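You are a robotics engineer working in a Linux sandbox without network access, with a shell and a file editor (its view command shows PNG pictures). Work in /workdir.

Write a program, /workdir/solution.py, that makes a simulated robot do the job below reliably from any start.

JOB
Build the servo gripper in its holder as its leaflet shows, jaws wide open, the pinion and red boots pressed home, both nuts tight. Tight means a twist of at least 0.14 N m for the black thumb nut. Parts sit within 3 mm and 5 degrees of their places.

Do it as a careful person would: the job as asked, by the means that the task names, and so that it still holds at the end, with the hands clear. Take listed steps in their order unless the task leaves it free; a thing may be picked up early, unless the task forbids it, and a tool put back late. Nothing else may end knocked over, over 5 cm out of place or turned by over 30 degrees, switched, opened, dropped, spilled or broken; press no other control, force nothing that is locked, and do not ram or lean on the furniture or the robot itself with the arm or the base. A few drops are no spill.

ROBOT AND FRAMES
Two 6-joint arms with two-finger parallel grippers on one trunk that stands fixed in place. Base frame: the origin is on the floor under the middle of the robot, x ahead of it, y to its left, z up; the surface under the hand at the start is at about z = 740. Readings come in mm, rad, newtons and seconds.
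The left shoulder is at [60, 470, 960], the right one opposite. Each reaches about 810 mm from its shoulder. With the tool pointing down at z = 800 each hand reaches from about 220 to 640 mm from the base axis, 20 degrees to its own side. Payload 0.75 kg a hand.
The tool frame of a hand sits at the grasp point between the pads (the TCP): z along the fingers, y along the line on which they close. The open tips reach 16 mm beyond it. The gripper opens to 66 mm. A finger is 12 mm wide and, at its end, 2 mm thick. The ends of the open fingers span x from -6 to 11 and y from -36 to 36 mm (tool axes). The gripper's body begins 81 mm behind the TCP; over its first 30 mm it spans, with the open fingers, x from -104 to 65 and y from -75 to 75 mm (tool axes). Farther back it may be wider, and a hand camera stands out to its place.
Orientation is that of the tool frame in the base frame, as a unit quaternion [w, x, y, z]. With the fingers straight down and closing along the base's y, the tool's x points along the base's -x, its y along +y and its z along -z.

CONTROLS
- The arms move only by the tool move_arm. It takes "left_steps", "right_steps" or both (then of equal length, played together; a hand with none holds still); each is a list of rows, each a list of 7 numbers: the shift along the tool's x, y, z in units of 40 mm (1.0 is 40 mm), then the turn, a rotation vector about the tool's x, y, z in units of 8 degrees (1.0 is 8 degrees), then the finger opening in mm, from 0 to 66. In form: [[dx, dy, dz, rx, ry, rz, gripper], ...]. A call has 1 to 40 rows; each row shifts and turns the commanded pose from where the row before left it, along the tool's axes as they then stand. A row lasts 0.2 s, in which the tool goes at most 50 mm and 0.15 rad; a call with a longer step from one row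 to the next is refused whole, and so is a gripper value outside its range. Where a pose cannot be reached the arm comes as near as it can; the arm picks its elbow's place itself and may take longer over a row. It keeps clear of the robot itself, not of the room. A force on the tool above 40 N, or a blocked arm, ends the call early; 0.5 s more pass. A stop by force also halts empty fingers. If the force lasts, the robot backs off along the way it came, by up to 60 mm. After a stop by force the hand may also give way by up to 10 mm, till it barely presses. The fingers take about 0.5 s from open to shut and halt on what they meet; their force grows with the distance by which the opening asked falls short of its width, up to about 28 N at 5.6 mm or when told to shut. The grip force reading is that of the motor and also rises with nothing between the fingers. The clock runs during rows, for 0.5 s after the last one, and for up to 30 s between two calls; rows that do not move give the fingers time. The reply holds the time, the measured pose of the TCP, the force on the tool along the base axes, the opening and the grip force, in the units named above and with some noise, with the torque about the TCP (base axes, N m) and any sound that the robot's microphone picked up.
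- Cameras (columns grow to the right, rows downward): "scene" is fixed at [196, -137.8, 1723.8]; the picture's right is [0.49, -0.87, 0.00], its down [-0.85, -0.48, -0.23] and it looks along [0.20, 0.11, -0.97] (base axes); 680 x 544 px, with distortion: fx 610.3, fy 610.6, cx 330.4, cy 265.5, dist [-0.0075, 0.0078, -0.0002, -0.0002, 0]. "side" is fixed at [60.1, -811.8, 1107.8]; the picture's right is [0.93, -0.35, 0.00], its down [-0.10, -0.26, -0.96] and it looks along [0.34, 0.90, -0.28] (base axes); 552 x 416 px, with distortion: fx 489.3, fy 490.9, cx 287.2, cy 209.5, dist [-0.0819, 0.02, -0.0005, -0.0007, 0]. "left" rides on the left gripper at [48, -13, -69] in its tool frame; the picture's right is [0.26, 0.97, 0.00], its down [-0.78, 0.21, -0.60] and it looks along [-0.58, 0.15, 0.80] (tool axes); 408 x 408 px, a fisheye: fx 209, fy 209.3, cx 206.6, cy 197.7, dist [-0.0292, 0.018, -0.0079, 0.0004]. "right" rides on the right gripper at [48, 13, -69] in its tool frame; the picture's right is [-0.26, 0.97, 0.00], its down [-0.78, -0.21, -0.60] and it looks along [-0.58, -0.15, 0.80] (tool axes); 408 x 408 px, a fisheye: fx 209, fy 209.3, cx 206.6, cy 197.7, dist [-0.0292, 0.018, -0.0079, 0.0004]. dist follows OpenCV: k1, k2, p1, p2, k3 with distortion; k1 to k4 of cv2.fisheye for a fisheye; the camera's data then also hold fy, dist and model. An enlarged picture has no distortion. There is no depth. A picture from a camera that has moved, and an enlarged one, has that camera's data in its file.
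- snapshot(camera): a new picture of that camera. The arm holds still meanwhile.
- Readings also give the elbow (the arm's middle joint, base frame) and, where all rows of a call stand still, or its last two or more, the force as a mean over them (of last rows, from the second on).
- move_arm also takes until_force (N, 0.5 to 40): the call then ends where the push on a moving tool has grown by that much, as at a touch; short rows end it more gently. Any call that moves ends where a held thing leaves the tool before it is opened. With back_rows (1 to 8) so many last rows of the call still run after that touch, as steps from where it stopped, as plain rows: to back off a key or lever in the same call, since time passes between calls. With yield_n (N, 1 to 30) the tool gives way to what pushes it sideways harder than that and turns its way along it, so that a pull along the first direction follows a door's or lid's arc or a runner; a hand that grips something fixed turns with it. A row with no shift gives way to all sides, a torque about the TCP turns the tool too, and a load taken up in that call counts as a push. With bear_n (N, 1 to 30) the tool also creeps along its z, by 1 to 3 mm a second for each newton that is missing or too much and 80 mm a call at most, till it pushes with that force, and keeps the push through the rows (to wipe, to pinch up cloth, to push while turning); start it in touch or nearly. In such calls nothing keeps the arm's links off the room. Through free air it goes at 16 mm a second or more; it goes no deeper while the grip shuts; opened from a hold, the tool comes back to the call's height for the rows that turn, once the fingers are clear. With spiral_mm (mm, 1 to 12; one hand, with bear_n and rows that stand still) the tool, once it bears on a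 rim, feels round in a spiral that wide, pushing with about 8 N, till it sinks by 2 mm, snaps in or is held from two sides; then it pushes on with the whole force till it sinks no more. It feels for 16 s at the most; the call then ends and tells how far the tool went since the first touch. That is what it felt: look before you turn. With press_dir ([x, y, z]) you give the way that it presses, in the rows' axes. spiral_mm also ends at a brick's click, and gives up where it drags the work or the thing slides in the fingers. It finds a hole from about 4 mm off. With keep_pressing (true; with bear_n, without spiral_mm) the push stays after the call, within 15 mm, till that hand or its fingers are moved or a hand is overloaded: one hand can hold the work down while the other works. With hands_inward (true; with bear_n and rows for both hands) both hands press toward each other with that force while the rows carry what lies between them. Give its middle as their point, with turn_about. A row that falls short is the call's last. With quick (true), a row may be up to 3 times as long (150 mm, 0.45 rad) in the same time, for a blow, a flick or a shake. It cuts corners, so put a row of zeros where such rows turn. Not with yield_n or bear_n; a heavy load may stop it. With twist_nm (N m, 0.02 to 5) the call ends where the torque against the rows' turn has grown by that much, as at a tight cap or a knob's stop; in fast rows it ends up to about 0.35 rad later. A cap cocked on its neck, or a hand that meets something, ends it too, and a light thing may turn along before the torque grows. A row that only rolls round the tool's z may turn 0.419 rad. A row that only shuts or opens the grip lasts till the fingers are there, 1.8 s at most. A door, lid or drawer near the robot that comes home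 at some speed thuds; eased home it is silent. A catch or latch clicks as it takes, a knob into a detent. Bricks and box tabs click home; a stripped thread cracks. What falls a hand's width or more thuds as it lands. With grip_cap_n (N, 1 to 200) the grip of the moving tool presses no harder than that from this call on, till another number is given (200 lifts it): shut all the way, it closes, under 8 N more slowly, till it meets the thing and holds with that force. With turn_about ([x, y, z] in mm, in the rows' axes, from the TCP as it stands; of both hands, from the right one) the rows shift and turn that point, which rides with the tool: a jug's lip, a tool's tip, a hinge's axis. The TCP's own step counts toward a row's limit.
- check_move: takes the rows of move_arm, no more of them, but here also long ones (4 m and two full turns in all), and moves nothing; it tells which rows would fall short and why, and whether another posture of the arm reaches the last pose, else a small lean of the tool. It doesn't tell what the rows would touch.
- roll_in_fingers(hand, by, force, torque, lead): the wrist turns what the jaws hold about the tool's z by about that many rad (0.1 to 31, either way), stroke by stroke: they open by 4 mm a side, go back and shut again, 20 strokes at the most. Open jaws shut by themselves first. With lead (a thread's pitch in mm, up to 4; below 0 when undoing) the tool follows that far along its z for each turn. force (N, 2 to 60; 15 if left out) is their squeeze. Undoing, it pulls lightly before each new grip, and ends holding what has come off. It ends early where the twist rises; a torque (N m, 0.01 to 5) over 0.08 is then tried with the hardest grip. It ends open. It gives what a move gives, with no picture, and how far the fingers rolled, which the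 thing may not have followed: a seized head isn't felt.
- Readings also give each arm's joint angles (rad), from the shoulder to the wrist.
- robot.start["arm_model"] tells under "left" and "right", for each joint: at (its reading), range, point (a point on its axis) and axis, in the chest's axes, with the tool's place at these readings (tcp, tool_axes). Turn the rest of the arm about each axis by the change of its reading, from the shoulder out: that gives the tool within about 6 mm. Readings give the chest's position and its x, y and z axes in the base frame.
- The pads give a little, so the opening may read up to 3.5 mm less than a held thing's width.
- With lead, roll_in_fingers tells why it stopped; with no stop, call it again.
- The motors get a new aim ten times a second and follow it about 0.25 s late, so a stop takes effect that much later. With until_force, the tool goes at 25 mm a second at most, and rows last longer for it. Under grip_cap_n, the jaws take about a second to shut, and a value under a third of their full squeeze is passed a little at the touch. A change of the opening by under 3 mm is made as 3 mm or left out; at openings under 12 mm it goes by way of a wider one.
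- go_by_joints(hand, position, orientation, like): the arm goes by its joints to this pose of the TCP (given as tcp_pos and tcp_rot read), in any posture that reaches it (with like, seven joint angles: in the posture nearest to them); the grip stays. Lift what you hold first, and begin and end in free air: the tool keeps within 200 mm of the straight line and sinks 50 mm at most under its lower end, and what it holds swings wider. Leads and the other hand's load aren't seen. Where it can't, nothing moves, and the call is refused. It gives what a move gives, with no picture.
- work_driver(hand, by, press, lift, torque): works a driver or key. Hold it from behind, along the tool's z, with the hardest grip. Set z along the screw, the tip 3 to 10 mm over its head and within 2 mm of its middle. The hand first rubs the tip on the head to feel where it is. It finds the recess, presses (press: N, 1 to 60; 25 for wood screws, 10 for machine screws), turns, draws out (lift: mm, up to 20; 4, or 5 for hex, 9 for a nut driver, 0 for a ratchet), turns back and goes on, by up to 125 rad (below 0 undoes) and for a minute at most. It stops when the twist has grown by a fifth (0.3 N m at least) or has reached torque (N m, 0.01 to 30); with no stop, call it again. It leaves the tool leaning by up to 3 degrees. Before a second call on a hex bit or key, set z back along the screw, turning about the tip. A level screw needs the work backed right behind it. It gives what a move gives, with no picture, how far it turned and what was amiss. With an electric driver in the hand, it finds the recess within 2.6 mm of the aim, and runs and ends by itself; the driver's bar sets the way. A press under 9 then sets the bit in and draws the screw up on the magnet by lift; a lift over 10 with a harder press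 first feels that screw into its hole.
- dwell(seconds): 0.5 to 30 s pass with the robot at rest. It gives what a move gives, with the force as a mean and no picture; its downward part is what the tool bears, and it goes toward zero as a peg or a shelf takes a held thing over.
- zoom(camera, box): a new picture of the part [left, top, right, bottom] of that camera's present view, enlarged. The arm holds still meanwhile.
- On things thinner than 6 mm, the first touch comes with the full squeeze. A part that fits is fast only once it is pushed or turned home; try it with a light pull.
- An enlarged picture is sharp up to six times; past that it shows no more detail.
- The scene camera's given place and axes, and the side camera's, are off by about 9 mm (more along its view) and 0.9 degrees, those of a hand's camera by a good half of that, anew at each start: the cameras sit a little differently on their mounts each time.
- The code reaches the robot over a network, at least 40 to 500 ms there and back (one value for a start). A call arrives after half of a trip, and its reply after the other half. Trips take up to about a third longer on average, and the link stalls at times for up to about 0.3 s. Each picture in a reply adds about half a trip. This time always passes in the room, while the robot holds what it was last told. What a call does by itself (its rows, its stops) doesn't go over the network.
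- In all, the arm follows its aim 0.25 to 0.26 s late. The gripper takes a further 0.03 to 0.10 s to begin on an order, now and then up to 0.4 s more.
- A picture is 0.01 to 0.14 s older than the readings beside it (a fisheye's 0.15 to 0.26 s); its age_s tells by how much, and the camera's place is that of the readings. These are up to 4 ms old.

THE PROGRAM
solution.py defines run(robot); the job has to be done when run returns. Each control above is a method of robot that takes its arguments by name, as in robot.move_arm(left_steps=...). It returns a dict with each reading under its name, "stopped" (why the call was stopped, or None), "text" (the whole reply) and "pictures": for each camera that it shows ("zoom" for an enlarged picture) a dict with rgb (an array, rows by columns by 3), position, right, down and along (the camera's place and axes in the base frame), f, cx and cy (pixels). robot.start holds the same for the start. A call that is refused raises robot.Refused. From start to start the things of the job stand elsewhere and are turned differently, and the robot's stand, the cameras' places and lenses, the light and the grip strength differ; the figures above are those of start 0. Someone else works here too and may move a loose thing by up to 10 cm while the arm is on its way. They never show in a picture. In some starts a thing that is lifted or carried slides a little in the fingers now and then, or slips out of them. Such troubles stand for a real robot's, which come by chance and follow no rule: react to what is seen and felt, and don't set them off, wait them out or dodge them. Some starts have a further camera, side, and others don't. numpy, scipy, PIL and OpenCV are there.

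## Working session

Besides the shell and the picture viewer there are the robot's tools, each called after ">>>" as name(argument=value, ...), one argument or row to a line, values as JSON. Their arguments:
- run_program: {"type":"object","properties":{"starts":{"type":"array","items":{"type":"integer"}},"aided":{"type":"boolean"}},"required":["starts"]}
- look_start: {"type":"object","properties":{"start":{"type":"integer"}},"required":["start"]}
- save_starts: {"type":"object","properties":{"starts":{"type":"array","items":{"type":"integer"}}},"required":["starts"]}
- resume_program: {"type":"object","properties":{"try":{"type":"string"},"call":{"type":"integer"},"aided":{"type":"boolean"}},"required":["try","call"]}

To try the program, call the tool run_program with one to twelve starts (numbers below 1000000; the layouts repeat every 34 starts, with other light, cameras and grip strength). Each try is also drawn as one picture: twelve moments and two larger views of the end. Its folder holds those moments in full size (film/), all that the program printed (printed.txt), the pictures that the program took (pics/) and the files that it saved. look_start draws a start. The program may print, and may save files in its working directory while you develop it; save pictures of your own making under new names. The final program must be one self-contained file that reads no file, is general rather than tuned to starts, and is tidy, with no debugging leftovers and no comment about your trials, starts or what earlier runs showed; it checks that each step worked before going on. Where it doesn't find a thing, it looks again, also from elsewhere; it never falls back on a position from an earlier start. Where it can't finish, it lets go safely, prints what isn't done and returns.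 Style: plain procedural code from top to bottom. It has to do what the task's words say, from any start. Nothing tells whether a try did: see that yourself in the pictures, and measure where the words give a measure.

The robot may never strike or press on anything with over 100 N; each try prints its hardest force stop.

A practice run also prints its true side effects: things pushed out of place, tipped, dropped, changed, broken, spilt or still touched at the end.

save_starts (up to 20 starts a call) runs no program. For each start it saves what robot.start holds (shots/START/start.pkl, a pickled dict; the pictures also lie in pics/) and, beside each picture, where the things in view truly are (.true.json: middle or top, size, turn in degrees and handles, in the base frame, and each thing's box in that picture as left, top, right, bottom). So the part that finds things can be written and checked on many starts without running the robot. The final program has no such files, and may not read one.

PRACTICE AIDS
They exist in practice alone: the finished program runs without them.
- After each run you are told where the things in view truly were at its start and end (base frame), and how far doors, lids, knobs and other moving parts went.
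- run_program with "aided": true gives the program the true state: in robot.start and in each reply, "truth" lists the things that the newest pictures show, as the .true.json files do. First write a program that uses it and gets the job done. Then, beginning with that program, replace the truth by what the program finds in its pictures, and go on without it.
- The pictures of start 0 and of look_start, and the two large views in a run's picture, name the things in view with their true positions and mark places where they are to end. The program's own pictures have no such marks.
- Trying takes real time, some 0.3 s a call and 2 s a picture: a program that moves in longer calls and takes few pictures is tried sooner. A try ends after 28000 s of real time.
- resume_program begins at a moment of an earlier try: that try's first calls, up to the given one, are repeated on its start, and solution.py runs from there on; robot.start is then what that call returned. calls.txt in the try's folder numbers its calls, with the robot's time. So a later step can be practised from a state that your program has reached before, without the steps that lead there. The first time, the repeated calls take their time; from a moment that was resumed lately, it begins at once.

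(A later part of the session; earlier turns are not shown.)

```bash
cd /workdir && cat src/g_motion.py
```

```text
# ---------------------------------------------------------------------------
# Moving. A joint stands still until its command leads it by the friction band,
# so each command is sent that far ahead, in the direction that the joint goes.
# ---------------------------------------------------------------------------

FRICTION_BAND = np.array([0.002, 0.0165, 0.006, 0.003, 0.004, 0.003])
RESTING_LEAD = FRICTION_BAND * [1, 0.7, 1, 1, 1, 1]
STIFFNESS = np.array([75, 245, 225, 60, 70, 10]) * 1000.0
LANDING_SCATTER = np.array([0.0008, 0.001, 0.004, 0.002, 0.0015, 0.002])
SAFE_REACH = 592.0
WIDE_OPEN = 66.0
ROW_UNITS = np.array([40, 40, 40, 8 * DEG, 8 * DEG, 8 * DEG])


class Slipped(Exception):
    """The part has left the fingers."""


def point_slopes(arm, joints, point):
    """The Jacobian for a point that rides with the tool."""
    slopes = jacobian(arm, joints)
    slopes[:3] += np.cross(slopes[3:].T, tool_pose(arm, joints)[:3, :3] @ point).T
    return slopes


def pressing_lead(arm, newtons, point=TIP):
    """How far each command has to lead its joint for the point to press straight down."""
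    return -newtons * point_slopes(arm, arm["joints"], point)[2] / STIFFNESS


def send(work, arm, commands, grip, **options):
    """Play joint commands, one to a row. Gives why it stopped, or None.

    Rows are relative, so the arm's slack (how far its command leads it) is kept count of.
    Unless the hand is bound by what it touches, the slack lies within the friction band.
    """
    before = arm["joints"]
    poses = [tool_pose(arm, joints) for joints in [before + arm["slack"], *commands]]
    rows = []
    for start, end, opening in zip(poses, poses[1:], np.broadcast_to(grip, len(commands))):
        step = to_six(inverse(start) @ end)
        count = int(max(np.linalg.norm(step[:3]) / 48, np.linalg.norm(step[3:]) / 0.14)) + 1
        stages = [between(start, end, share) for share in np.linspace(0, 1, count + 1)]
        rows += [[*map(float, to_six(inverse(a) @ b) / ROW_UNITS), float(np.clip(opening, 0, WIDE_OPEN))]
                 for a, b in zip(stages, stages[1:])]
    for first in range(0, len(rows), 40):
        reply = work["robot"].move_arm(**{arm["hand"] + "_steps": rows[first:first + 40]}, **options)
        for each in work["arms"].values():
            take_readings(each, reply)
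        work["heard"] += reply.get("heard") or ""
        if reply["stopped"]:
            break
    arm["grip"], arm["slack"] = rows[-1][6], commands[-1] - arm["joints"]
    if reply["stopped"]:
        arm["slack"] = pressing_lead(arm, max(arm["force"][2], 0))
    if arm["force"][2] < 9 and not arm["bound"]:
        arm["slack"] = np.clip(arm["slack"], -FRICTION_BAND, FRICTION_BAND)
    if arm["holds"] and arm["grip"] == 0 and (arm["opening"] < arm["width"] / 2 or "left the tool" in (reply["stopped"] or "")):
        raise Slipped
    return reply["stopped"]


def leads_for(arm, path):
    """For each step of a path in joint angles, the lead that overcomes the friction."""
    lead, leads = np.clip(arm["slack"], -RESTING_LEAD, RESTING_LEAD), []
    for row in range(1, len(path)):
        ahead = path[min(row + 1, len(path) - 1)] - path[row - 1]
        lead = np.where(np.abs(ahead) > 0.0003, np.sign(ahead) * FRICTION_BAND, lead)
        leads.append(lead)
    return np.array(leads)


def follow(work, arm, path, grip=None, **options):
    """Go through true joint angles, one to a row."""
    path = np.vstack([arm["joints"], np.array(path) - joint_errors(work, arm)])
    leads = leads_for(arm, path)
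    stopped = send(work, arm, path[1:] + leads, arm["grip"] if grip is None else grip, **options)
    if not stopped and arm["force"][2] < 6.5 and not arm["bound"]:
        trust = np.clip(np.abs(arm["joints"] - path[0]) / 0.012, 0, 0.6) + 0.4 * (np.abs(path[-1] - path[0]).max() > 0.25)
        arm["slack"] += trust * (leads[-1] - arm["slack"])
    return stopped


def paced(arm, joints_at, pace, least=1):
    """Joint angles along a way that runs from 0 to 1, at no more than pace mm a row, eased at both ends."""
    shares = np.linspace(0, 1, 25)
    joints = np.unwrap([joints_at(share) for share in shares], axis=0)
    poses = [tool_pose(arm, q) for q in joints]
    steps = np.array([to_six(inverse(a) @ b) for a, b in zip(poses, poses[1:])])
    effort = np.max([np.linalg.norm(steps[:, :3], axis=1) / pace,
                     np.linalg.norm(steps[:, 3:], axis=1) / min(0.115, pace / 150),
                     np.abs(np.diff(joints, axis=0)).max(axis=1) / 0.2], axis=0)
    effort = np.concatenate([[0], np.cumsum(effort + 1e-9)])
    speeds = np.ones(max(least, int(np.ceil(effort[-1] + (1 if effort[-1] > 3 else 0)))))
    speeds[[0, -1]] = 0.5 if effort[-1] > 3 else 1
    along = np.interp(np.cumsum(speeds) / speeds.sum() * effort[-1], effort, shares)
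    return np.column_stack([np.interp(along, shares, column) for column in joints.T])


def within_reach(arm, pose, reach=SAFE_REACH):
    """The pose, drawn level toward the shoulder as far as the reach needs."""
    wrist = wrist_of(arm, pose)
    excess = np.hypot(*wrist[:2]) - np.sqrt(max(reach ** 2 - wrist[2] ** 2, 1))
    return shift(-max(excess, 0) * unit(wrist * [1, 1, 0])) @ pose


def reachable_joints(arm, pose):
    return joints_for(arm, within_reach(arm, pose, UPPER_ARM + FOREARM - 3))


def straight(arm, start, end, pace):
    return paced(arm, lambda share: reachable_joints(arm, between(start, end, share)), pace)


def glide(work, arm, pose, pace=12.0, **options):
    """Straight to a true pose of the tool."""
    return follow(work, arm, straight(arm, true_tool(work, arm), pose, pace), **options)


def miss(work, arm, pose, point=None):
    """How far the point (by default between the fingertips) and the tool's turn are from the pose."""
    tool, point = true_tool(work, arm), TIP if point is None else point
    return apply(pose, point) - apply(tool, point), to_six(pose @ inverse(tool))[3:]


def sparing_step(arm, slopes, wanted):
    """The joint step for a small motion. Each joint that moves lands a little off, so those that can be spared stay put."""
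    choices = []
    for moving in itertools.product((0, 1), repeat=6):
        free = slopes * moving
        step = np.linalg.solve(free.T @ free + 900 * np.eye(6), free.T @ wanted)
        scatter = LANDING_SCATTER * np.where(step * arm["slack"] > 0, 1.0, 1.5) * np.linalg.norm(free, axis=0)
        choices.append((np.sum((slopes @ step - wanted) ** 2) + np.sum(scatter ** 2), step))
    return min(choices, key=lambda choice: choice[0])[1]


def nudge(work, arm, pose, point=TIP, pace=5.0):
    """A short move."""
    joints, scale = true_joints(work, arm), 1 / np.array([0.4, 0.4, 1.0, 0.7 * DEG, 0.7 * DEG, 0.4 * DEG])
    offset, angle = miss(work, arm, pose, point)
    step = sparing_step(arm, point_slopes(arm, joints, point) * scale[:, None], np.concatenate([offset, angle]) * scale)
    if np.abs(step).max() > 0.06:
        return glide(work, arm, pose, pace)
    count = int(np.linalg.norm(offset) / pace) + 1
    return follow(work, arm, [joints + step * (row + 1) / count for row in range(count)])


def take_aim(work, arm, pose, point, mm, radius):
    """Hover where a stroke of the shoulder alone leads to the pose, true to so many mm within the radius of the point."""
    scale = np.array([1 / mm, 1 / mm, 0, 0.25 / mm / DEG, 0.25 / mm / DEG, radius / mm])
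    for attempt in range(12):
        joints = true_joints(work, arm)
        slopes, wanted = point_slopes(arm, joints, point), np.concatenate(miss(work, arm, pose, point))
        swing = slopes[:, 1] / slopes[2, 1]
        left_over = (wanted - swing * wanted[2]) * scale
        note(" aim", (wanted - swing * wanted[2])[:2].round(2), (wanted[3:] / DEG).round(1), "h %.1f" % -wanted[2])  #D
        if np.linalg.norm(left_over) < 1.2 + 0.12 * attempt and 1 < -wanted[2] < 8:
            return
        step = sparing_step(arm, (slopes - np.outer(swing, slopes[2])) * scale[:, None], left_over)
        height = slopes[2] @ step - wanted[2]
        if not 2 < height < 7:
            step[1] = (4 - height) / slopes[2, 1]
        follow(work, arm, [joints + step])


def swing_by(work, arm, height, point):
    """Up or down by the shoulder alone, which keeps the tool on one arc."""
    joints, count = true_joints(work, arm), int(abs(height) / 3) + 1
    step = np.eye(6)[1] * height / point_slopes(arm, joints, point)[2, 1]
    return follow(work, arm, [joints + step * (row + 1) / count for row in range(count)])


def rub(work, arm, pose, point, radius, newtons=3.0):
    """Bear down lightly and circle in on the pose. The shoulder only presses; the other joints steer."""
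    joints, steers = true_joints(work, arm), np.array([1, 0, 1, 1, 1, 1])
    scale = np.array([1, 1, 3, 30, 30, 10 + radius])
    slopes = point_slopes(arm, joints, point) * steers * scale[:, None]
    offset, angle = miss(work, arm, pose, point)
    path = [arm["joints"]]
    for row in range(24):
        circling = 2.2 * (1 - row / 23) * np.array([np.cos(1.1 * row), np.sin(1.1 * row)])
        wanted = np.array([*(offset[:2] + circling), 0, 0, 0, angle[2]]) * scale
        path.append(arm["joints"] + np.linalg.solve(slopes.T @ slopes + 300 * np.eye(6), slopes.T @ wanted))
    leads = np.where(steers, leads_for(arm, np.array(path)), FRICTION_BAND) + pressing_lead(arm, newtons, point)
    return send(work, arm, path[1:] + leads, arm["grip"])


def sink(work, arm, pose, heights, point=TIP):
    """Down to heights over a pose, stage by stage, till something is in the way."""
    for height in heights:
        stopped = nudge(work, arm, lifted(pose, height), point)
        note("sink", height, miss(work, arm, lifted(pose, height), point)[0].round(1), arm["force"].round())  #D
        if stopped or arm["force"][2] > 9:
            break


def settle(work, arm, pose, heights):
    """Like sink, and on till the fingertips are at the pose. Tells whether they got there."""
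    sink(work, arm, pose, heights)
    for _ in range(3):
        offset = miss(work, arm, pose)[0]
        if arm["force"][2] > 9 or np.abs(offset).max() < 1.6:
            break
        nudge(work, arm, pose)
        note("settle", miss(work, arm, pose)[0].round(1), arm["force"].round())  #D
    return arm["force"][2] <= 9 and np.abs(miss(work, arm, pose)[0]).max() < 3


def set_grip(work, arm, opening, rows=1, **options):
    send(work, arm, [arm["joints"] + arm["slack"]] * rows, opening, **options)
    return arm["opening"]


def press_down(work, arm, newtons, point):
    """Press straight down where the hand is."""
    arm["bound"] = True
    lead = pressing_lead(arm, newtons, point)
    start, end = arm["joints"] + arm["slack"], arm["joints"] + lead + np.sign(lead) * FRICTION_BAND * [0, 1, 0, 0, 0, 0]
    return send(work, arm, [(start + end) / 2, end, end], arm["grip"])


def ease_off(work, arm):
    """Take back whatever push the hand has, without moving it."""
    send(work, arm, [arm["joints"] + arm["slack"] * share for share in (0.5, 0)], arm["grip"])


def lowest_point(arm, pose):
    points = [HAND_POINTS, finger_points(arm["opening"])[::7]]
    if arm["holds"]:
        points.append(apply(arm["in hand"], SHAPES[arm["holds"]["kind"]]["corners"]))
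    return (np.vstack(points) @ pose[2, :3]).min() + pose[2, 3]


def travel_height(work):
    tops = [apply(pose, shape["corners"])[:, 2].max() for shape, pose in built_bodies(work)]
    return table_height(work) + max(tops) + 18


def at_travel_height(work, arm, pose):
    return within_reach(arm, lifted(pose, max(0.0, travel_height(work) - lowest_point(arm, pose))))


def rise(work, arm):
    """Straight up till hand and load clear everything on the table."""
    for _ in range(3):
        start = true_tool(work, arm)
        if lowest_point(arm, start) > travel_height(work) - 7:
            break
        glide(work, arm, at_travel_height(work, arm, start), 18.0)


def travel(work, arm, pose, grip=None):
    """Up, over by the joints, and down to the pose."""
    rise(work, arm)
    first, last = at_travel_height(work, arm, true_tool(work, arm)), at_travel_height(work, arm, pose)
    begin, end = reachable_joints(arm, first), reachable_joints(arm, last)
    loosen(work, arm, end)
    begin[5] += 2 * np.pi * np.round((true_joints(work, arm)[5] - begin[5]) / (2 * np.pi))

    def over(share):
        joints = begin + share * (end - begin)
        raised_joints = reachable_joints(arm, at_travel_height(work, arm, tool_pose(arm, joints)))
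        return joints + wrap(raised_joints - joints)

    legs = [paced(arm, over, 38.0)]
    if np.linalg.norm(last[:3, 3] - pose[:3, 3]) > 1:
        legs.append(straight(arm, last, pose, 18.0))
    stopped = follow(work, arm, np.vstack([*legs, legs[-1][-1]]), grip)
    if stopped or np.linalg.norm(miss(work, arm, pose)[0]) > 12:  #D
        note("TRAVEL SHORT", stopped, miss(work, arm, pose))  #D
    return stopped


def tool_along(heading, lean, flipped=False):
    """The tool pointing down, leaning toward the heading; flipped, its camera is on the upper side."""
    return turn_z(heading) @ turn_y(np.pi - lean) @ turn_z(np.pi * flipped)


def park(work, arm):
    """Out of the way of the other arm and of the scene camera."""
    place = arm["shoulder"] + [235, 0, 70]
    pose = shift(place) @ tool_along(0, 0)
    if np.linalg.norm(true_tool(work, arm)[:3, 3] - place) > 40:
        travel(work, arm, pose, None if arm["holds"] else WIDE_OPEN)


def make_room(work, arm=None):
    """Park every arm but the given one."""
    for other in work["arms"].values():
        if other is not arm:
            park(work, other)
```

```bash
cd /workdir && cat src/h_planning.py
```

```text
# ---------------------------------------------------------------------------
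# Planning: which hand takes a part, and how, so that it can also build it in
# ---------------------------------------------------------------------------

# For each kind: the turns about its z that leave it the same, and the ways that it can be set down (as it comes, first).
SYMMETRY = {"holder": 1, "servo": 1, "plate": 2, "pinion": 24, "rack": 1, "cover": 2, "nut": 24, "boot": 2}
RESTS = {kind: [np.eye(4)] for kind in SYMMETRY}
RESTS["servo"] += [turn_x(np.pi / 2), turn_x(-np.pi / 2)]
RESTS["pinion"] += [turn_y(np.pi / 2)]
RESTS["nut"] += [turn_y(np.pi / 2)]
RESTS["boot"] = [turn_y(-np.pi / 2), turn_x(np.pi / 2), np.eye(4)]

APPROACH_GAP, TIGHT_GAP, RELEASE_GAP = 6.0, 3.5, 3.0
TIGHT_COST, DETOUR_COST = 4.0, 4.0
LIMIT_MARGINS = np.array([0.16, 0.045, 0.16, 0.16, 0.16, 0.16])

# How far ahead of the shoulder the wrist and the hand keep clear of the robot's body.
WRIST_AHEAD, HAND_AHEAD = 160.0, 100.0

# Where the fingertips may take a part to build it in: x, y, the z of their lowest corner,
# the heading across the closing line, the width, and a cost.
HOLDS = {
    "servo": [(x, 0, 25, 0, 20, 0.04 * abs(x)) for x in (-8, 0, 10)] + [(0, 0, 29.5, 90, 40, 2.0)],
    "plate": [(x, 0, 6.2, 0, 49.2, 0.04 * x) for x in (0, 8, 15, 21, 30)] + [(48.2, 0, 5.5, 90, 3.5, 3.5)]
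             + [(0, STUD_Y, 5.5, heading, 16, 2 + abs(heading - 90) / 25) for heading in (70, 90, 110)],
    "pinion": [(0, 0, 15, 0, 12, 0)],
    "rack": [(0, 0, 23, 0, 16, 0), (0, 0, 23, 90, 12, 0.2), (0, 0, 36, 0, 16, 1), (0, 0, 36, 90, 12, 1.2)],
    "cover": [(0, y, 2.2, 90, 36, 0.04 * y) for y in (0, 12, 20, 27)],
    "nut": [(0, 0, 7, 0, 21.4, 0)],
    "boot": [(0, 0, 10, 0, 22.5, 0), (0, 0, 10, 90, 18.5, 0.3)],
}

# Where a part may be pinched from any side just to move it: the point, the closing axis and the width.
PINCHES = {
    "servo": [((0, 0, 34), "x", 40), ((0, 0, 11), "x", 40), ((0, 0, 17), "y", 20), ((8, 0, 17), "z", 35)],
    "plate": [((42, y, 2), "z", 4) for y in (-33, 33)] + [((25, 37, 2), "z", 4), ((-25, 37, 2), "z", 4)],
    "pinion": [((0, 0, 19), "y", 12), ((0, 0, 8), "y", 25), ((0, 0, 12.5), "z", 25)],
    "rack": [((0, 0, z), axis, width) for z in (25, 42) for axis, width in (("x", 12), ("y", 16))]
            + [((-25, 16, 4), "y", 9), ((-25, 16, 4), "z", 8)],
    "cover": [((0, y, 4), "x", 36) for y in (0, 25)] + [((11, 15, 4), "z", 8), ((0, 36, 4), "z", 8)],
    "nut": [((0, 0, 11), "y", 21.4), ((0, 0, 8), "z", 16)],
    "boot": [((0, 0, 12), "x", 18.5), ((0, 0, 12), "y", 22.5), ((0, 0, 12), "z", 23.7)],
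}
CLOSING_ALONG = {"x": turn_z(np.pi / 2), "y": np.eye(4), "z": turn_x(np.pi / 2)}


def grasps_in(frame, holds, leans, use="build"):
    """Poses of the tool in the part's frame, each with the width that it grips, a cost and its use."""
    grasps = []
    for x, y, z, heading, width, cost in holds:
        for lean in leans * DEG:
            place = frame @ shift(x, y, z + np.cos(lean) + 5.1 * abs(np.sin(lean)))
            for flipped in (False, True):
                pose = place @ tool_along(heading * DEG, lean, flipped) @ shift(-TIP)
                grasps.append({"pose": pose, "width": width, "cost": cost + (lean / 0.7) ** 2, "use": use})
    return grasps


def askew_grasps(frame, x, z, length, width):
    """Grasps at any heading on a box, which may turn as they shut."""
    holds = [(x, 0, z, a, width * abs(np.cos(a * DEG)) + length * abs(np.sin(a * DEG)), 3.0)
             for a in range(0, 180, 10) if a % 90]
    return grasps_in(frame, holds, np.arange(-50, 51, 10), "askew")


def grasps_for(kind):
    grasps = grasps_in(np.eye(4), HOLDS[kind], np.arange(0 if SYMMETRY[kind] > 2 else -70, 71, 5))
    for (point, axis, width), angle, roll in itertools.product(PINCHES[kind], np.arange(0, 360, 10) * DEG, (0, np.pi)):
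        pose = shift(point) @ CLOSING_ALONG[axis] @ turn_y(angle) @ turn_z(roll) @ shift(2 * UP - TIP)
        grasps.append({"pose": pose, "width": width, "cost": 1.5, "use": "move"})
    if kind == "boot":
        grasps += askew_grasps(turn_y(np.pi / 2), -12, -3, 23.7, 22.5)
    if kind == "rack":
        grasps += askew_grasps(np.eye(4), 0, 36, 12, 16)
    return grasps


GRASPS = {kind: grasps_for(kind) for kind in HOLDS}
TURNS = {kind: np.array([turn_z(2 * np.pi * k / count) for k in range(count)]) for kind, count in SYMMETRY.items()}


def posture_cost(arm, pose, lenient=False):
    """How near a pose, or each of an array of them, takes the arm to its limits; infinite beyond them."""
    joints, wrist = joints_for(arm, pose), wrist_of(arm, pose)
    reach, bend = np.linalg.norm(wrist, axis=-1), joints[..., 4]
    room = (np.minimum(joints - arm["limits"][:, 0], arm["limits"][:, 1] - joints) / LIMIT_MARGINS).min(axis=-1)
    hand = (pose[..., 0, :3] @ HAND_CORNERS.T).min(axis=-1) + pose[..., 0, 3] - arm["shoulder"][0]
    from_body = np.minimum(wrist[..., 0] - WRIST_AHEAD, hand - HAND_AHEAD)
    works = (room > 0.2) & (reach < UPPER_ARM + FOREARM - 1) & (from_body > -15)
    if not lenient:
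        works &= (room > 1) & (reach < SAFE_REACH + 6) & (from_body > 0) & (bend > 0.25) & (np.abs(joints[..., 3]) < 1.8)
    excess = np.maximum([(reach - 550) / 28, (0.6 - bend) / 0.3, (3 - room) / 1.5, (25 - from_body) / 20], 0)
    return np.where(works, np.sum(excess ** 2, axis=0), np.inf)


def obstacles(work, but=None, fixtures=True):
    """Everything that stands on the table, as bodies in the room."""
    return placed(holder_pose(work), built_bodies(work, but)) + loose_bodies(work, but) + (work["fixtures"] if fixtures else [])


def clearance(bodies, points, enough):
    """The least distance of the points from the bodies, up to what is enough."""
    least = enough
    for shape, pose in bodies:
        own = (points - pose[:3, 3]) @ pose[:3, :3]
        near = np.all((own > shape["low"] - enough) & (own < shape["high"] + enough), axis=1)
        if near.any():
            least = min(least, depth_outside(shape["solids"], own[near]).min())
    return least


def swept(points, heights):
    return np.vstack([points + height * UP for height in heights])


def crowding_cost(work, bodies, own, pose, opening):
    """How near the hand comes to things on its way down to the pose; infinite where it would touch."""
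    over_table = apply(pose, HAND_CORNERS)[:, 2].min() - table_height(work)
    if over_table < 10 or abs(pose[2, 1]) > 0.75:
        return np.inf
    fingers = swept(apply(pose, finger_points(opening)), (0, 5, 11, 25))
    if fingers[:, 2].min() < table_height(work) + 0.5 or clearance([own], fingers, 2) < 1.2:
        return np.inf
    finger_room = clearance(bodies, fingers, 5)
    hand_room = clearance(bodies + [own], swept(apply(pose, HAND_POINTS), (0, 30)), 25) if finger_room > 0.9 else 0
    if hand_room < 9:
        return np.inf
    return (((25 - hand_room) / 12) ** 2 + ((5 - finger_room) / 3.5) ** 2
            + (max(60 - over_table, 0) / 35) ** 2 + (pose[2, 1] / 0.3) ** 2)


def best_hold(work, arm, kind, pose, grasp, bodies, gap, lenient=False):
    """The cheapest way to hold a part at a pose by a grasp: its cost, and the pose as it is then turned.

    Lenient, it gives the least bad one where a planned hold has just ceased to work.
    """
    turned = pose @ TURNS[kind]
    tools = turned @ grasp["pose"]
    costs, best = posture_cost(arm, tools, lenient), (np.inf, pose)
    for k in np.argsort(costs):
        if costs[k] >= best[0]:
            break
        crowding = crowding_cost(work, bodies, (SHAPES[kind], pose), tools[k], grasp["width"] + 2 * gap)
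        cost = costs[k] + (min(crowding, 30) if lenient else crowding)
        best = (cost, turned[k]) if cost < best[0] else best
    return best


def centre_of(kind):
    return (SHAPES[kind]["low"] + SHAPES[kind]["high"]) / 2


def middle_of(kind, pose):
    return apply(pose, centre_of(kind))


def apart(kind, pose, other):
    """The shift and the turn from one pose of a part to another, as small as its symmetry lets them be."""
    turned = inverse(pose) @ other @ TURNS[kind]
    return to_six(turned[np.argmax(np.trace(turned, axis1=1, axis2=2))])


def resting(work, kind, pose):
    """The pose, moved up or down onto the table."""
    return lifted(pose, table_height(work) - apply(pose, SHAPES[kind]["corners"])[:, 2].min())


def laid_flat(work, kind, pose):
    """The pose, set level on the table if it nearly lies so on one of its sides; else None."""
    normals = hull_planes(apply(pose, SHAPES[kind]["corners"]))[:, :3]
    own_axes = np.vstack([pose[:3, :3].T, -pose[:3, :3].T])
    for sides in (own_axes, normals):
        down = sides[np.argmin(sides[:, 2])]
        level = about(shift(middle_of(kind, pose)), turn(np.cross(UP, down))) @ pose
        if down[2] < -np.cos(6 * DEG) and abs(resting(work, kind, level)[2, 3] - level[2, 3]) < 3.5:
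            return resting(work, kind, level)
    return None


def lying_at(work, kind, place, rests, step):
    """Poses of a part that rests with its middle over a place, turned by every step of so many degrees."""
    poses = []
    for rest in rests:
        period = 360 / SYMMETRY[kind] if abs(rest[2, 2]) > 0.99 else 360
        for angle in np.arange(0, period if period > 30 else 1, step) * DEG:
            poses.append(resting(work, kind, shift(*place[:2], 0) @ turn_z(angle) @ rest @ shift(-centre_of(kind))))
    return poses


def free_places(work, part):
    """Patches of the mat that have room for the part, the best first."""
    bodies, corners = obstacles(work, but=part), SHAPES[part["kind"]]["corners"] - centre_of(part["kind"])
    radius = max(np.linalg.norm(apply(rest, corners)[:, :2], axis=1).max() for rest in RESTS[part["kind"]])
    places = []
    for x, y in itertools.product(np.arange(*REACHED[:2], 15), np.arange(*REACHED[2:], 15)):
        if mat_room(work, x, y) > radius + 8:
            column = np.array([[x, y, table_height(work) + z] for z in (3, 12)])
            room = clearance(bodies, column, radius + 35) - radius
            places += [(0.08 * np.hypot(x - 340, y) - room, x, y)] if room > 10 else []
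    chosen = []
    for _, x, y in sorted(places):
        if len(chosen) < 12 and all(np.hypot(x - a, y - b) > 50 for a, b in chosen):
            chosen.append((x, y))
    return chosen


def hold_costs(work, part, pose, gap, uses, lenient=False):
    """For each arm in turn, the cost of each grasp with the part at a pose."""
    bodies = obstacles(work, but=part)
    costs = np.array([best_hold(work, arm, part["kind"], pose, grasp, bodies, gap, lenient)[0] if grasp["use"] in uses else np.inf
                      for arm in work["arms"].values() for grasp in GRASPS[part["kind"]]])
    return np.where(costs < 29, costs, np.inf)


def pick_costs(work, part):
    """The hold costs of a part where it lies; where it is hard to get at, also with less room than is usual."""
    as_it_came = abs((part["pose"] @ inverse(RESTS[part["kind"]][0]))[2, 2]) > 0.99
    uses = ("build", "move", "askew") if as_it_came else ("build", "move")
    costs = hold_costs(work, part, part["pose"], APPROACH_GAP, uses)
    if costs.min() > TIGHT_COST + 1:
        costs = np.minimum(costs, hold_costs(work, part, part["pose"], TIGHT_GAP, uses, lenient=True) + TIGHT_COST)
    return costs


def spot_costs(work, part):
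    """Poses in which to set the part down, and for each the hold costs as if nothing stood near it."""
    kind, grasps = part["kind"], GRASPS[part["kind"]]
    tools = TURNS[kind][:, None] @ np.array([grasp["pose"] for grasp in grasps])
    places, spots, costs = free_places(work, part), [], []
    for index, rest in enumerate(RESTS[kind]):
        own = (SHAPES[kind], resting(work, kind, rest))
        alone = np.array([[crowding_cost(work, [], own, own[1] @ tool, grasp["width"] + 2 * APPROACH_GAP)
                           for tool, grasp in zip(row, grasps)] for row in tools]) + 2.0 * (index > 0)
        works = alone < np.inf
        for spot in (spot for place in places for spot in lying_at(work, kind, place, [rest], 30)):
            each = np.array([alone] * len(HANDS))
            each[:, works] += [posture_cost(arm, spot @ tools[works]) for arm in work["arms"].values()]
            spots.append(spot)
            costs.append(each.min(axis=1).ravel())
    return spots, np.array(costs)


def cheapest_route(at_part, at_spots, at_seat, for_moving):
    """The cost of the cheapest way to the seat, its first hold, and its pairs of spot and hold on the way."""
    holding, lying = [at_seat], []
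    for _ in range(3):
        lying.append((at_spots + holding[-1]).min(axis=1))
        holding.append((at_spots + lying[-1][:, None]).min(axis=0) + for_moving)
    totals = at_part + np.array(holding)
    stops, first = np.unravel_index(np.argmin(totals), totals.shape)
    route, hold = [], first
    for left in reversed(range(stops)):
        spot = np.argmin(at_spots[:, hold] + lying[left])
        route.append((spot, hold))
        hold = np.argmin(at_spots[spot] + holding[left])
        route.append((spot, hold))
    return totals.min(), first, route


def plan(work, part, seat, detour=False):
    """The next move of a part: cost, arm, grasp and the spot to set it down (None: its seat). None if there is no way."""
    holds = list(itertools.product(work["arms"].values(), GRASPS[part["kind"]]))
    own = np.array([grasp["cost"] + 2.5 * sum(arm is other and np.abs(grasp["pose"] - failed)[:3, :3].max() < 0.3
                                            for other, failed in part["failed"]) for arm, grasp in holds])
    at_part, at_seat = pick_costs(work, part), hold_costs(work, part, seat, RELEASE_GAP, ("build",)) + own
    if at_seat.min() == np.inf:
        at_seat = hold_costs(work, part, seat, RELEASE_GAP, ("build",), lenient=True) + own
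    direct = at_part + at_seat + 100 * detour
    best = (direct.min(), *holds[np.argmin(direct)], None)
    if at_seat.min() + DETOUR_COST < best[0] and at_part.min() < np.inf:
        spots, at_spots = spot_costs(work, part)
        bodies, checked = obstacles(work, but=part), set()
        for _ in range(300 if spots else 0):
            cost, first, route = cheapest_route(at_part, at_spots, at_seat, DETOUR_COST + own / 2)
            if detour and not route:
                at_seat = np.where(np.arange(len(holds)) == first, np.inf, at_seat)
                continue
            if cost >= best[0] - 0.7:
                break
            for spot, hold in set(route) - checked:
                arm, grasp = holds[hold]
                more = max(best_hold(work, arm, part["kind"], spots[spot], grasp, bodies, APPROACH_GAP)[0] - at_spots[spot, hold], 0)
                at_spots[spot, hold] += more
                cost += more
            checked |= set(route)
            if cost < best[0]:
                best = (cost, *holds[first], spots[route[0][0]])
                legs = len(route) // 2  #D
    note("plan", part["kind"], "part %.1f seat %.1f direct %.1f best %.1f" % (at_part.min(), at_seat.min(), direct.min(), best[0]), best[1]["hand"], best[2]["use"], describe(best[2]), None if best[3] is None else (legs, six(best[3])))  #D
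    return best if best[0] < 100 else None
```

```bash
cd /workdir && cat src/i_survey.py
```

```text
# ---------------------------------------------------------------------------
# Finding things on the table by their colours and outlines
# ---------------------------------------------------------------------------

# Logarithms of red over green, blue over green and brightness, each against the green mat's.
TONES = {"mat": (0, 0, 0), "shade": (0, 0, -0.45), "board": (-0.35, -0.12, -0.35), "tape": (0.3, -0.62, 0.05),
         "blue": (-0.28, 0.66, -0.5), "yellow": (0.35, -1.1, -0.05), "orange": (0.65, -0.52, -0.33), "red": (1.2, 0, -0.55),
         "black": (0.08, 0.04, -1.1), "dark": (0.13, 0.1, -0.55), "grey": (0.15, 0.12, -0.1), "white": (0.17, 0.08, 0.35)}
MAT = ["mat", "shade"]
COLOURS = {"holder": ["white", "grey", "dark", "black"], "servo": ["black", "dark"], "plate": ["blue"], "pinion": ["orange"],
           "rack": ["white", "grey"], "cover": ["yellow", "tape"], "nut": ["black", "dark"], "boot": ["red"]}
REACHED = (200, 800, -420, 420)
MAP_STEP = 2.0

# The share of a kind's edges that a picture has to show; a nut's knurled rim is not in its shape.
EDGES_NEEDED = {kind: 0.33 for kind in SHAPES} | {"nut": 0.22}

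# Views of the holder that show up an arm's offsets: lean, swing and roll of the tool in degrees, and distance.
CALIBRATION_VIEWS = [(10, 0, 0, 125), (20, 35, 60, 105), (40, 20, 140, 115), (15, -20, 20, 90),
                     (25, -35, -65, 110), (35, -10, -140, 90)]


def viewing_pose(work, arm, target, lean, swing, roll, distance):
    """A pose in free air with the target ahead of the fingers; it leans as much more as the reach needs."""
    heading = np.arctan2(*(target - arm["shoulder"])[1::-1])
    for more in range(0, 60, 5):
        pose = tool_along(heading + swing * DEG * (1 - more / 80), (lean + more) * DEG) @ turn_z(roll * DEG)
        pose = shift(target) @ pose @ shift(15, 0, -distance)
        pose = lifted(pose, max(0.0, travel_height(work) + 12 - lowest_point(arm, pose)))
        if posture_cost(arm, pose) < 3:
            return pose
    return None


def go_and_look(work, target, swing, distance):
    """Bring the nearer hand to where it sees the target. Gives its camera, or None."""
    for arm in sorted(work["arms"].values(), key=lambda arm: np.linalg.norm(target - arm["shoulder"])):
        for lean in (25, 5):
            pose = viewing_pose(work, arm, target, lean, swing, 0, distance)
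            if pose is not None:
                make_room(work, arm)
                travel(work, arm, pose, WIDE_OPEN)
                return arm["hand"]
    return None


def calibrate(work, arm):
    """Learn the offsets of an arm's joints and camera. Tells whether enough views were good."""
    make_room(work, arm)
    surprises, fingers = [], False
    for angles in CALIBRATION_VIEWS:
        pose = viewing_pose(work, arm, apply(holder_pose(work), [0, 0, 35]), *angles)
        if pose is None:
            continue
        travel(work, arm, pose, WIDE_OPEN)
        fingers = fingers or look_at_fingers(work, arm)
        fit = look_at_housing(work, arm["hand"])
        surprises += [fit["surprise"]] if fit["good"] else []
    note("calibrated", arm["hand"], len(surprises), known(work, arm["hand"] + " base"), known(work, "holder"), known(work, arm["hand"] + " joints") / DEG, six(from_six(known(work, arm["hand"]))))  #D
    if not fingers or len(surprises) < 4:
        return False
    arm["looseness"] = np.clip(arm["looseness"] * np.sqrt(np.mean(surprises[1:]) / 3), 0.7, 5)
    note("looseness", arm["looseness"])  #D
    return True


def mark_colours(view):
    """Give each pixel of a view the name of the nearest tone."""
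    rgb = view["rgb"] + 4
    green = (rgb[..., 1] > 1.08 * rgb[..., 0]) & (rgb[..., 1] > 1.04 * rgb[..., 2]) & (rgb[..., 1] > 60)
    logs = np.log(rgb / (np.median(rgb[green], axis=0) if green.mean() > 0.02 else rgb.mean() * np.array([0.93, 1.12, 0.96])))
    tones = np.dstack([logs[..., 0] - logs[..., 1], logs[..., 2] - logs[..., 1], logs.mean(axis=2)])
    view["colours"] = np.argmin([np.sum(((tones - tone) * [1, 1, 0.35]) ** 2, axis=2) for tone in TONES.values()], axis=0)
    return view


def coloured(view, names):
    return np.isin(view["colours"], [list(TONES).index(name) for name in names])


def without(view, mask):
    """The view with bare mat in place of what the mask covers."""
    return dict(view, colours=np.where(mask, list(TONES).index("mat"), view["colours"]))


def on_level(view, camera, pixel, height):
    """The point of the room at that height which a pixel shows."""
    ray = camera[:3, :3] @ [*((pixel - view["centre"]) / view["f"]), 1]
    return camera[:3, 3] + ray * (height - camera[2, 3]) / ray[2]


def paint(image, view, bodies, corner=(0, 0), scale=1.0):
    """Fill the outlines of bodies that are given in the camera's frame."""
    for shape, pose in bodies:
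        for corners in shape["pieces"]:
            pixels = (project(view, apply(pose, corners)) - corner) * scale
            cv2.fillConvexPoly(image, cv2.convexHull(np.round(np.clip(pixels, -3000, 3000) * 16).astype(np.int32)), 1, shift=4)
    return image


def covered_by(work, view, bodies, grow=0):
    """The pixels of a view that bodies of the room cover, and so many more all round."""
    mask = paint(np.zeros(view["rgb"].shape[:2], np.uint8), view, placed(inverse(true_camera(work, view)), bodies))
    return cv2.dilate(mask, np.ones((2 * grow + 1,) * 2)) > 0


def shapes_of(kind):
    return [SHAPES["holder"], SHAPES["housing"]] if kind == "holder" else [SHAPES[kind]]


def scan(work, view, kind, poses, radius, grain):
    """Slide each pose by up to radius mm to where its outline is full of the kind's colour and stands free.

    The poses share one middle. Gives pairs of score and pose, the best first.
    """
    camera, middle = true_camera(work, view), middle_of(kind, poses[0])
    to_camera = inverse(camera)
    seen = apply(to_camera, middle)
    if seen[2] < 40:
        return []
    scale = seen[2] / view["f"] / grain
    half = int((max(np.linalg.norm(shape["corners"] - centre_of(kind), axis=1).max() for shape in shapes_of(kind)) * 1.2 + 6) / grain)
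    span = int(radius / grain)
    grid = np.dstack(np.meshgrid(*[np.arange(-half - span, half + span + 1) / scale] * 2)) + project(view, seen)
    inside = np.all((grid >= 0) & (grid < view["size"]), axis=2)
    own, other = (sample(mask.astype(np.float32), grid) * inside for mask in (coloured(view, COLOURS[kind]), ~coloured(view, MAT)))
    if own.sum() * grain ** 2 < 100:
        return []
    around, matches = (0.7 * own + 0.3 * other).astype(np.float32), []
    for pose in poses:
        mask = paint(np.zeros((2 * half + 1,) * 2, np.float32), view, [(shape, to_camera @ pose) for shape in shapes_of(kind)],
                     project(view, seen) - half / scale, scale)
        ring = cv2.dilate(mask, np.ones((int(10 / grain) | 1,) * 2)) - mask
        score = (cv2.matchTemplate(own.astype(np.float32), mask / (mask.sum() + 1), cv2.TM_CCORR)
                 - cv2.matchTemplate(around, ring / (ring.sum() + 1), cv2.TM_CCORR))
        _, best, _, place = cv2.minMaxLoc(score)
        target = on_level(view, camera, project(view, seen) + (np.array(place) - span) / scale, middle[2])
        matches.append((best, shift(target - middle) @ pose))
    return sorted(matches, key=lambda match: -match[0])


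def candidates(work, view, kind, centre, radius):
    """The likeliest places of a kind within the radius of the centre, short of the leaflet with its pictures."""
    matches, count = [], int(np.ceil(radius / 55))
    for offset in itertools.product((np.arange(count) - (count - 1) / 2) * 110, repeat=2):
        if np.hypot(*offset) < radius + 40 and centre[0] + offset[0] < work["leaflet"] + 40:
            matches += scan(work, view, kind, lying_at(work, kind, centre[:2] + offset, RESTS[kind][:1], 15), 80, 2.0)[:1]
    chosen = []
    for score, pose in sorted(matches, key=lambda match: -match[0]):
        middle = middle_of(kind, pose)
        in_range = np.hypot(*(middle - centre)[:2]) < radius and middle[0] < work["leaflet"]
        if in_range and all(np.linalg.norm(middle - other) > 20 for _, other in chosen):
            chosen.append((score, middle))
    note("candidates", kind, [("%.2f" % s, p[:2].round()) for s, p in chosen[:4]])  #D
    return [middle for score, middle in chosen[:3] if score > max(0.12, chosen[0][0] - 0.25)]


def any_side_down(kind):
    """Turns that put each side of a part, and each direction in between, downward."""
    turns = []
    for tilt in np.arange(0, 181, 15 if SYMMETRY[kind] > 2 else 22.5) * DEG:
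        count = 1 if SYMMETRY[kind] > 2 or np.sin(tilt) < 0.1 else 4 * int(1.3 + 3 * np.sin(tilt)) // SYMMETRY[kind]
        turns += [turn_y(tilt) @ turn_z(2 * np.pi * k / count / SYMMETRY[kind]) for k in range(count)]
    return turns


def marks_seen(view, bodies, screens):
    """How much of the marks on the bodies a view shows; that tells their ends apart."""
    edges = seen_edges(view, [(dict(shape, edges=shape["marks"], rounds=[]), pose) for shape, pose in bodies], screens)
    return match_edges(view, *edge_pixels(view, edges), 1.5)[1].mean() if len(edges) > 5 else 0.0


def close_view(work, camera, kind, middles):
    """An enlarged picture that holds a thing of that kind at any of these places, and the camera's pose for it."""
    reach = np.linalg.norm(SHAPES[kind]["high"] - SHAPES[kind]["low"]) / 2 + 22
    view = take_view(work, camera, np.vstack([middle + reach * np.vstack([np.eye(3), -np.eye(3)]) for middle in middles]), 0)
    return dict(view, eye=true_camera(work, view), screens=hand_screens(work, view))


def fit_guess(view, kind, guess, bodies, starts=None):
    """Refine a guess of a thing's pose by a view, and add to its score how well it fits."""
    to_camera, pivot = inverse(view["eye"]), shift(middle_of(kind, guess["pose"]))
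    own, screens = [(shape, to_camera @ guess["pose"]) for shape in shapes_of(kind)], view["screens"] + placed(to_camera, bodies)
    if starts:
        fit = locate(view, own, to_camera @ pivot, guess["doubt"], screens, [about(to_camera, start) for start in starts], 4.0, 2)
    else:
        fit = fit_edges(view, own, to_camera @ pivot, guess["doubt"], screens)
    score = (fit["found"] + 0.4 * marks_seen(view, placed(fit["motion"], own), screens)) * min(1.0, fit["count"] / 40)
    return {"pose": about(pivot, from_six(fit["six"])) @ guess["pose"], "score": guess["score"] + score,
            "doubt": np.linalg.inv(np.linalg.inv(guess["doubt"]) + fit["information"]) + spread(1.0, 1.5)}


def fit_matches(view, kind, matches, most, degrees):
    """Guesses of a thing's pose, from so many of the best matches that are turned differently."""
    guesses, tried = [], []
    for score, pose in sorted(matches, key=lambda match: -match[0] - 0.05 * (np.abs(match[1][2, :3]).max() > 0.99)):
        if len(tried) < most and all(np.linalg.norm(apart(kind, pose, other)[3:]) > 25 * DEG for other in tried):
            tried.append(pose)
            guesses.append(fit_guess(view, kind, {"pose": pose, "doubt": spread([2.5, 2.5, 1.5], degrees), "score": score}, []))
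    return guesses


def examine(work, camera, kind, middle, tumbled):
    """Look closely at what may be a thing of that kind. Gives guesses of its pose, the best first.

    One that has not tumbled lies on the table as it came.
    """
    make_room(work, work["arms"].get(camera))
    view = mark_colours(close_view(work, camera, kind, [middle]))
    matches = scan(work, view, kind, lying_at(work, kind, middle, RESTS[kind][:1], 7.5), 24 if tumbled else 14, 0.8)
    guesses = fit_matches(view, kind, matches, 5, [0.3, 0.3, 5])
    if tumbled:
        poses = lying_at(work, kind, middle, any_side_down(kind), 15)
        matches = scan(work, view, kind, poses, 24, 1.2)
        if np.linalg.norm((middle - holder_pose(work)[:3, 3])[:2]) < 120:
            rise_by = shift((view["eye"][:3, 3] - middle) * 55 / (view["eye"][2, 3] - middle[2]))
            matches += scan(work, view, kind, [rise_by @ pose for pose in poses], 24, 1.2)
        guesses += fit_matches(view, kind, matches, 36, 10)
    guesses.sort(key=lambda guess: -guess["score"])
    note("examine", kind, tumbled, [("%.2f" % g["score"], six(g["pose"])) for g in guesses[:3]])  #D
    if guesses: sketch(view, "examine %s %.2f" % (kind, guesses[0]["score"]), [(shape, inverse(view["eye"]) @ guesses[0]["pose"]) for shape in shapes_of(kind)])  #D
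    return [dict(guess, view=view) for guess in guesses]


def cross_examine(work, part, guesses, tumbled):
    """Choose among guesses of a part's pose, and find how high it lies, by two views of a hand. Gives the pose, or None."""
    kind, bodies = part["kind"], obstacles(work, but=part, fixtures=False)
    first, middle = guesses[0]["view"], middle_of(kind, guesses[0]["pose"])
    ray = (first["eye"][:3, 3] - middle) / (first["eye"][2, 3] - middle[2])
    top = travel_height(work) + 10 if np.linalg.norm((middle - holder_pose(work)[:3, 3])[:2]) < 120 else table_height(work) + 40
    ends = [middle + ray * (height - middle[2]) for height in (table_height(work), top)]
    views = []
    for swing in (-40, 40):
        camera = go_and_look(work, np.mean(ends, axis=0), swing, 105)
        views += [close_view(work, camera, kind, ends)] if camera else []
    results = []
    for guess in guesses[:12]:
        low = resting(work, kind, guess["pose"])[2, 3] - guess["pose"][2, 3]
        heights = np.arange(low, top - middle_of(kind, guess["pose"])[2], 6) if tumbled else [low]
        along = np.concatenate([ray, np.zeros(3)]) * (40 if tumbled else 1)
        trials = []
        for order in itertools.permutations(views):
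            trial = dict(guess, doubt=guess["doubt"] + np.outer(along, along))
            for view in order:
                starts = [shift(ray * height) for height in heights] if view is order[0] else None
                trial = fit_guess(view, kind, trial, bodies, starts)
            trials.append(trial)
        results.append(max(trials, key=lambda trial: trial["score"]))
    results.sort(key=lambda result: -result["score"])
    note("cross", kind, len(views), [("%.2f" % g["score"], six(g["pose"])) for g in results[:3]], truth(kind))  #D
    for view in [first] + views: sketch(view, "cross %s %.2f" % (kind, results[0]["score"]), [(SHAPES[kind], inverse(view["eye"]) @ results[0]["pose"])])  #D
    if DEV["sketch"]: pickle.dump((dict(work, robot=None), part, guesses, views, tumbled), open("dbg/cross_%d.pkl" % DEV["n"], "wb")) if tumbled else None  #D
    return results[0]["pose"] if results[0]["score"] > 0.7 + 0.3 * len(views) else None


def search(work, view, part, centre, radius, tumbled):
    """The pose of a missing part within the radius of the centre, or None."""
    kind = part["kind"]
    places = [examine(work, view["camera"], kind, middle, tumbled) for middle in candidates(work, view, kind, centre, radius)]
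    guesses = max([guesses for guesses in places if guesses], key=lambda guesses: guesses[0]["score"], default=[{"score": 0}])
    if guesses[0]["score"] < (0.5 if tumbled else 1.2):
        return None
    pose = cross_examine(work, part, guesses, tumbled) if tumbled or kind == "boot" else guesses[0]["pose"]
    flat = None if pose is None else laid_flat(work, kind, pose)
    return pose if flat is None else flat


def look_at_part(work, camera, part, mm, degrees):
    """Find a loose part about where it is thought to lie. Gives how far it was from there, or None."""
    kind, flat = part["kind"], laid_flat(work, part["kind"], part["pose"])
    pose = part["pose"] if flat is None else flat
    view = take_view(work, camera, apply(pose, SHAPES[kind]["corners"]), 4 + 2 * mm)
    middle = shift(middle_of(kind, pose))
    screens = hand_screens(work, view) + placed(inverse(true_camera(work, view)), obstacles(work, but=part, fixtures=False))
    doubt = spread(min(mm, 2.5), min(degrees, 5)) if flat is None else spread([mm, mm, 0.8], [0.3, 0.3, degrees])
    fit = refine(work, view, [(SHAPES[kind], inverse(middle) @ pose)],
                 lambda estimate: inverse(true_camera(work, view, estimate)) @ middle, doubt, screens, EDGES_NEEDED[kind])
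    if not fit["good"]:
        return None
    eye = true_camera(work, view)
    seen = eye @ fit["seen"]
    if flat is not None:
        seen = shift(on_level(view, eye, project(view, fit["seen"][:3, 3]), middle[2, 3])) @ turn_z(yaw_of(seen))
    note("part", kind, flat is not None, six(inverse(middle) @ seen))  #D
    part["pose"] = seen @ inverse(middle) @ pose
    return np.linalg.norm(to_six(inverse(middle) @ seen) * [1, 1, 1, 20, 20, 20])


def overview(work):
    """The scene camera's whole view, with the arms out of it."""
    make_room(work)
    return mark_colours(take_view(work, "scene"))


def find_holder(work):
    """Tells whether the holder with its housing was found."""
    view = overview(work)
    for middle in candidates(work, view, "holder", np.array([520, 0, 0]), 320):
        for guess in examine(work, "scene", "holder", middle, False)[:1]:
            if guess["score"] > 1.0:
                work["estimate"][UNKNOWNS["holder"]] = [*guess["pose"][:2, 3], TABLE_HEIGHT, yaw_of(guess["pose"])]
                if look_at_housing(work, "scene")["good"]:
                    return True
    return False


def solid_body(corners):
    corners = np.asarray(corners, float)
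    return make_shape([{"corners": corners, "edges": segment(corners[0], corners[1])}]), np.eye(4)


def from_above(work, view, names):
    """For a grid over the table: where a view shows these colours."""
    x0, x1, y0, y1 = REACHED
    x, y = np.meshgrid(np.arange(x0, x1, MAP_STEP), np.arange(y0, y1, MAP_STEP), indexing="ij")
    pixels = project(view, apply(inverse(true_camera(work, view)), np.dstack([x, y, 0 * x + table_height(work)])))
    return (sample(coloured(view, names).astype(np.float32), pixels) > 0.5) & np.all((pixels >= 0) & (pixels < view["size"]), axis=2)


def leaflet_foot(work, view):
    """How far ahead the leaflet stands on the table, behind the holder."""
    sheet = cv2.morphologyEx(np.uint8(from_above(work, view, ["white"])), cv2.MORPH_OPEN, np.ones((14, 14)))
    x = REACHED[0] + MAP_STEP * np.nonzero(sheet)[0]
    x = x[x > known(work, "holder")[0] + 90]
    return np.percentile(x, 1) if len(x) > 300 else np.inf


def map_table(work, view):
    """From a view without the kit: the free mat, and what else stands there as rough solids."""
    (x0, _, y0, y1), table = REACHED, table_height(work)
    shown, mat, yellow, white = (from_above(work, view, names) for names in (TONES, MAT, ["yellow", "tape"], ["white"]))
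    tape = cv2.dilate(yellow.astype(np.uint8), np.ones((3, 3))) > cv2.morphologyEx(np.uint8(~mat), cv2.MORPH_OPEN, np.ones((9, 9)))
    taken = cv2.morphologyEx(np.uint8(~(mat | tape) | ~shown), cv2.MORPH_OPEN, np.ones((3, 3)))
    work["mat room"] = cv2.distanceTransform(np.pad(1 - taken, 1), cv2.DIST_L2, 5)[1:-1, 1:-1] * MAP_STEP
    top = cv2.convexHull(np.argwhere(work["mat room"] > 12)[:, ::-1].astype(np.int32))
    taken *= cv2.fillConvexPoly(np.zeros_like(taken), top, 1)
    work["fixtures"] = []
    for contour in cv2.findContours(taken, cv2.RETR_EXTERNAL, cv2.CHAIN_APPROX_NONE)[0]:
        blob = cv2.drawContours(np.zeros_like(taken), [contour], -1, 1, -1)
        width = 2 * MAP_STEP * cv2.distanceTransform(blob, cv2.DIST_L2, 5).max()
        is_label = width < 32 and white[blob > 0].mean() > 0.3 and blob.sum() * MAP_STEP ** 2 > 2.5 * width ** 2
        if width > 10 and not is_label and white[blob > 0].sum() * MAP_STEP ** 2 < 8000:
            polygon = cv2.boxPoints(cv2.minAreaRect(contour))[:, ::-1] * MAP_STEP + [x0, y0]
            work["fixtures"].append(solid_body(raised(polygon, table, table + min(85, 1.6 * width))))
    if work["leaflet"] < np.inf:
        profile = ((0, 0), (90, 0), (90, 280))
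        work["fixtures"].append(solid_body([[work["leaflet"] + back, y, table + up] for y in (y0, y1) for back, up in profile]))
    if DEV["sketch"]: cv2.imwrite("dbg/map_%d.png" % DEV["n"], np.uint8(np.dstack([taken * 255, np.minimum(work["mat room"] * 4, 255), white * 255]))[::-1, ::-1])  #D
    note("fixtures", work["leaflet"], [((s["low"] + s["high"])[:2] / 2 - known(work, "holder")[:2]).round() for s, _ in work["fixtures"] if s["high"][1] > known(work, "holder")[1] - 225])  #D


def mat_room(work, x, y):
    """How far a place is from the mat's edge and from things that are not of the kit."""
    row, column = int((x - REACHED[0]) / MAP_STEP), int((y - REACHED[2]) / MAP_STEP)
    rows, columns = work["mat room"].shape
    return work["mat room"][row, column] if 0 <= row < rows and 0 <= column < columns else 0.0


def changes(picture, before):
    """Where a picture differs from an earlier one of the same camera."""
    ratio = np.log((picture + 12) / (before + 12))
    differs = np.abs(ratio - np.median(ratio, axis=(0, 1))).max(axis=2) > 0.14
    return cv2.dilate(cv2.morphologyEx(np.uint8(differs), cv2.MORPH_OPEN, np.ones((3, 3))), np.ones((3, 3))) > 0


def lose(part):
    """The part is not where it was thought to be, and may lie any way up."""
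    part.update(state="loose", pose=None, last=part["last"] if part["pose"] is None else part["pose"])


def find_part(work, view, changed, part):
    """The pose of a missing part: where the table has changed, else anywhere on it, else from the hands."""
    kind, centre = part["kind"], holder_pose(work)[:3, 3]
    known_bodies, pose = obstacles(work, fixtures=False), None
    if part["last"] is not None:
        alike = [body for body in known_bodies if any(body[0] is SHAPES[other] for other in HOLDS if COLOURS[other] == COLOURS[kind])]
        likely = (changed | covered_by(work, view, [(SHAPES[kind], part["last"])], 5)) & ~covered_by(work, view, alike, 1)
        pose = search(work, without(view, ~likely), part, centre, 380, True)
    if pose is None:
        pose = search(work, without(view, covered_by(work, view, known_bodies, 2)), part, centre, 380, False)
    for offset in ((90, 0), (0, 120), (0, -120), (-150, 90), (-150, -110)):
        camera = go_and_look(work, centre + [*offset, 0], 0, 170) if pose is None else None
        if camera:
            near = mark_colours(take_view(work, camera))
            hidden = known_bodies + placed(true_camera(work, near), hand_screens(work, near))
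            pose = search(work, without(near, covered_by(work, near, hidden, 3)), part, centre + [*offset, 0], 150, True)
    return pose


def survey(work):
    """Look the table over, and find each loose part that is not where it was. Gives the scene camera's picture."""
    view = overview(work)
    look_at_housing(work, "scene")
    work["leaflet"] = leaflet_foot(work, view)
    changed = changes(view["rgb"], view["rgb"] if work["before"] is None else work["before"])
    loose = [part for part in work["parts"] if part["state"] == "loose"]
    for part in loose:
        if part["pose"] is not None and changed[covered_by(work, view, [(SHAPES[part["kind"]], part["pose"])])].mean() > 0.15:
            if look_at_part(work, "scene", part, 1.5, 2) is None:
                lose(part)
    for part in loose:
        if part["pose"] is None:
            part["pose"] = find_part(work, view, changed, part)
    map_table(work, without(view, covered_by(work, view, obstacles(work, fixtures=False), 2)))
    return view["rgb"]
```

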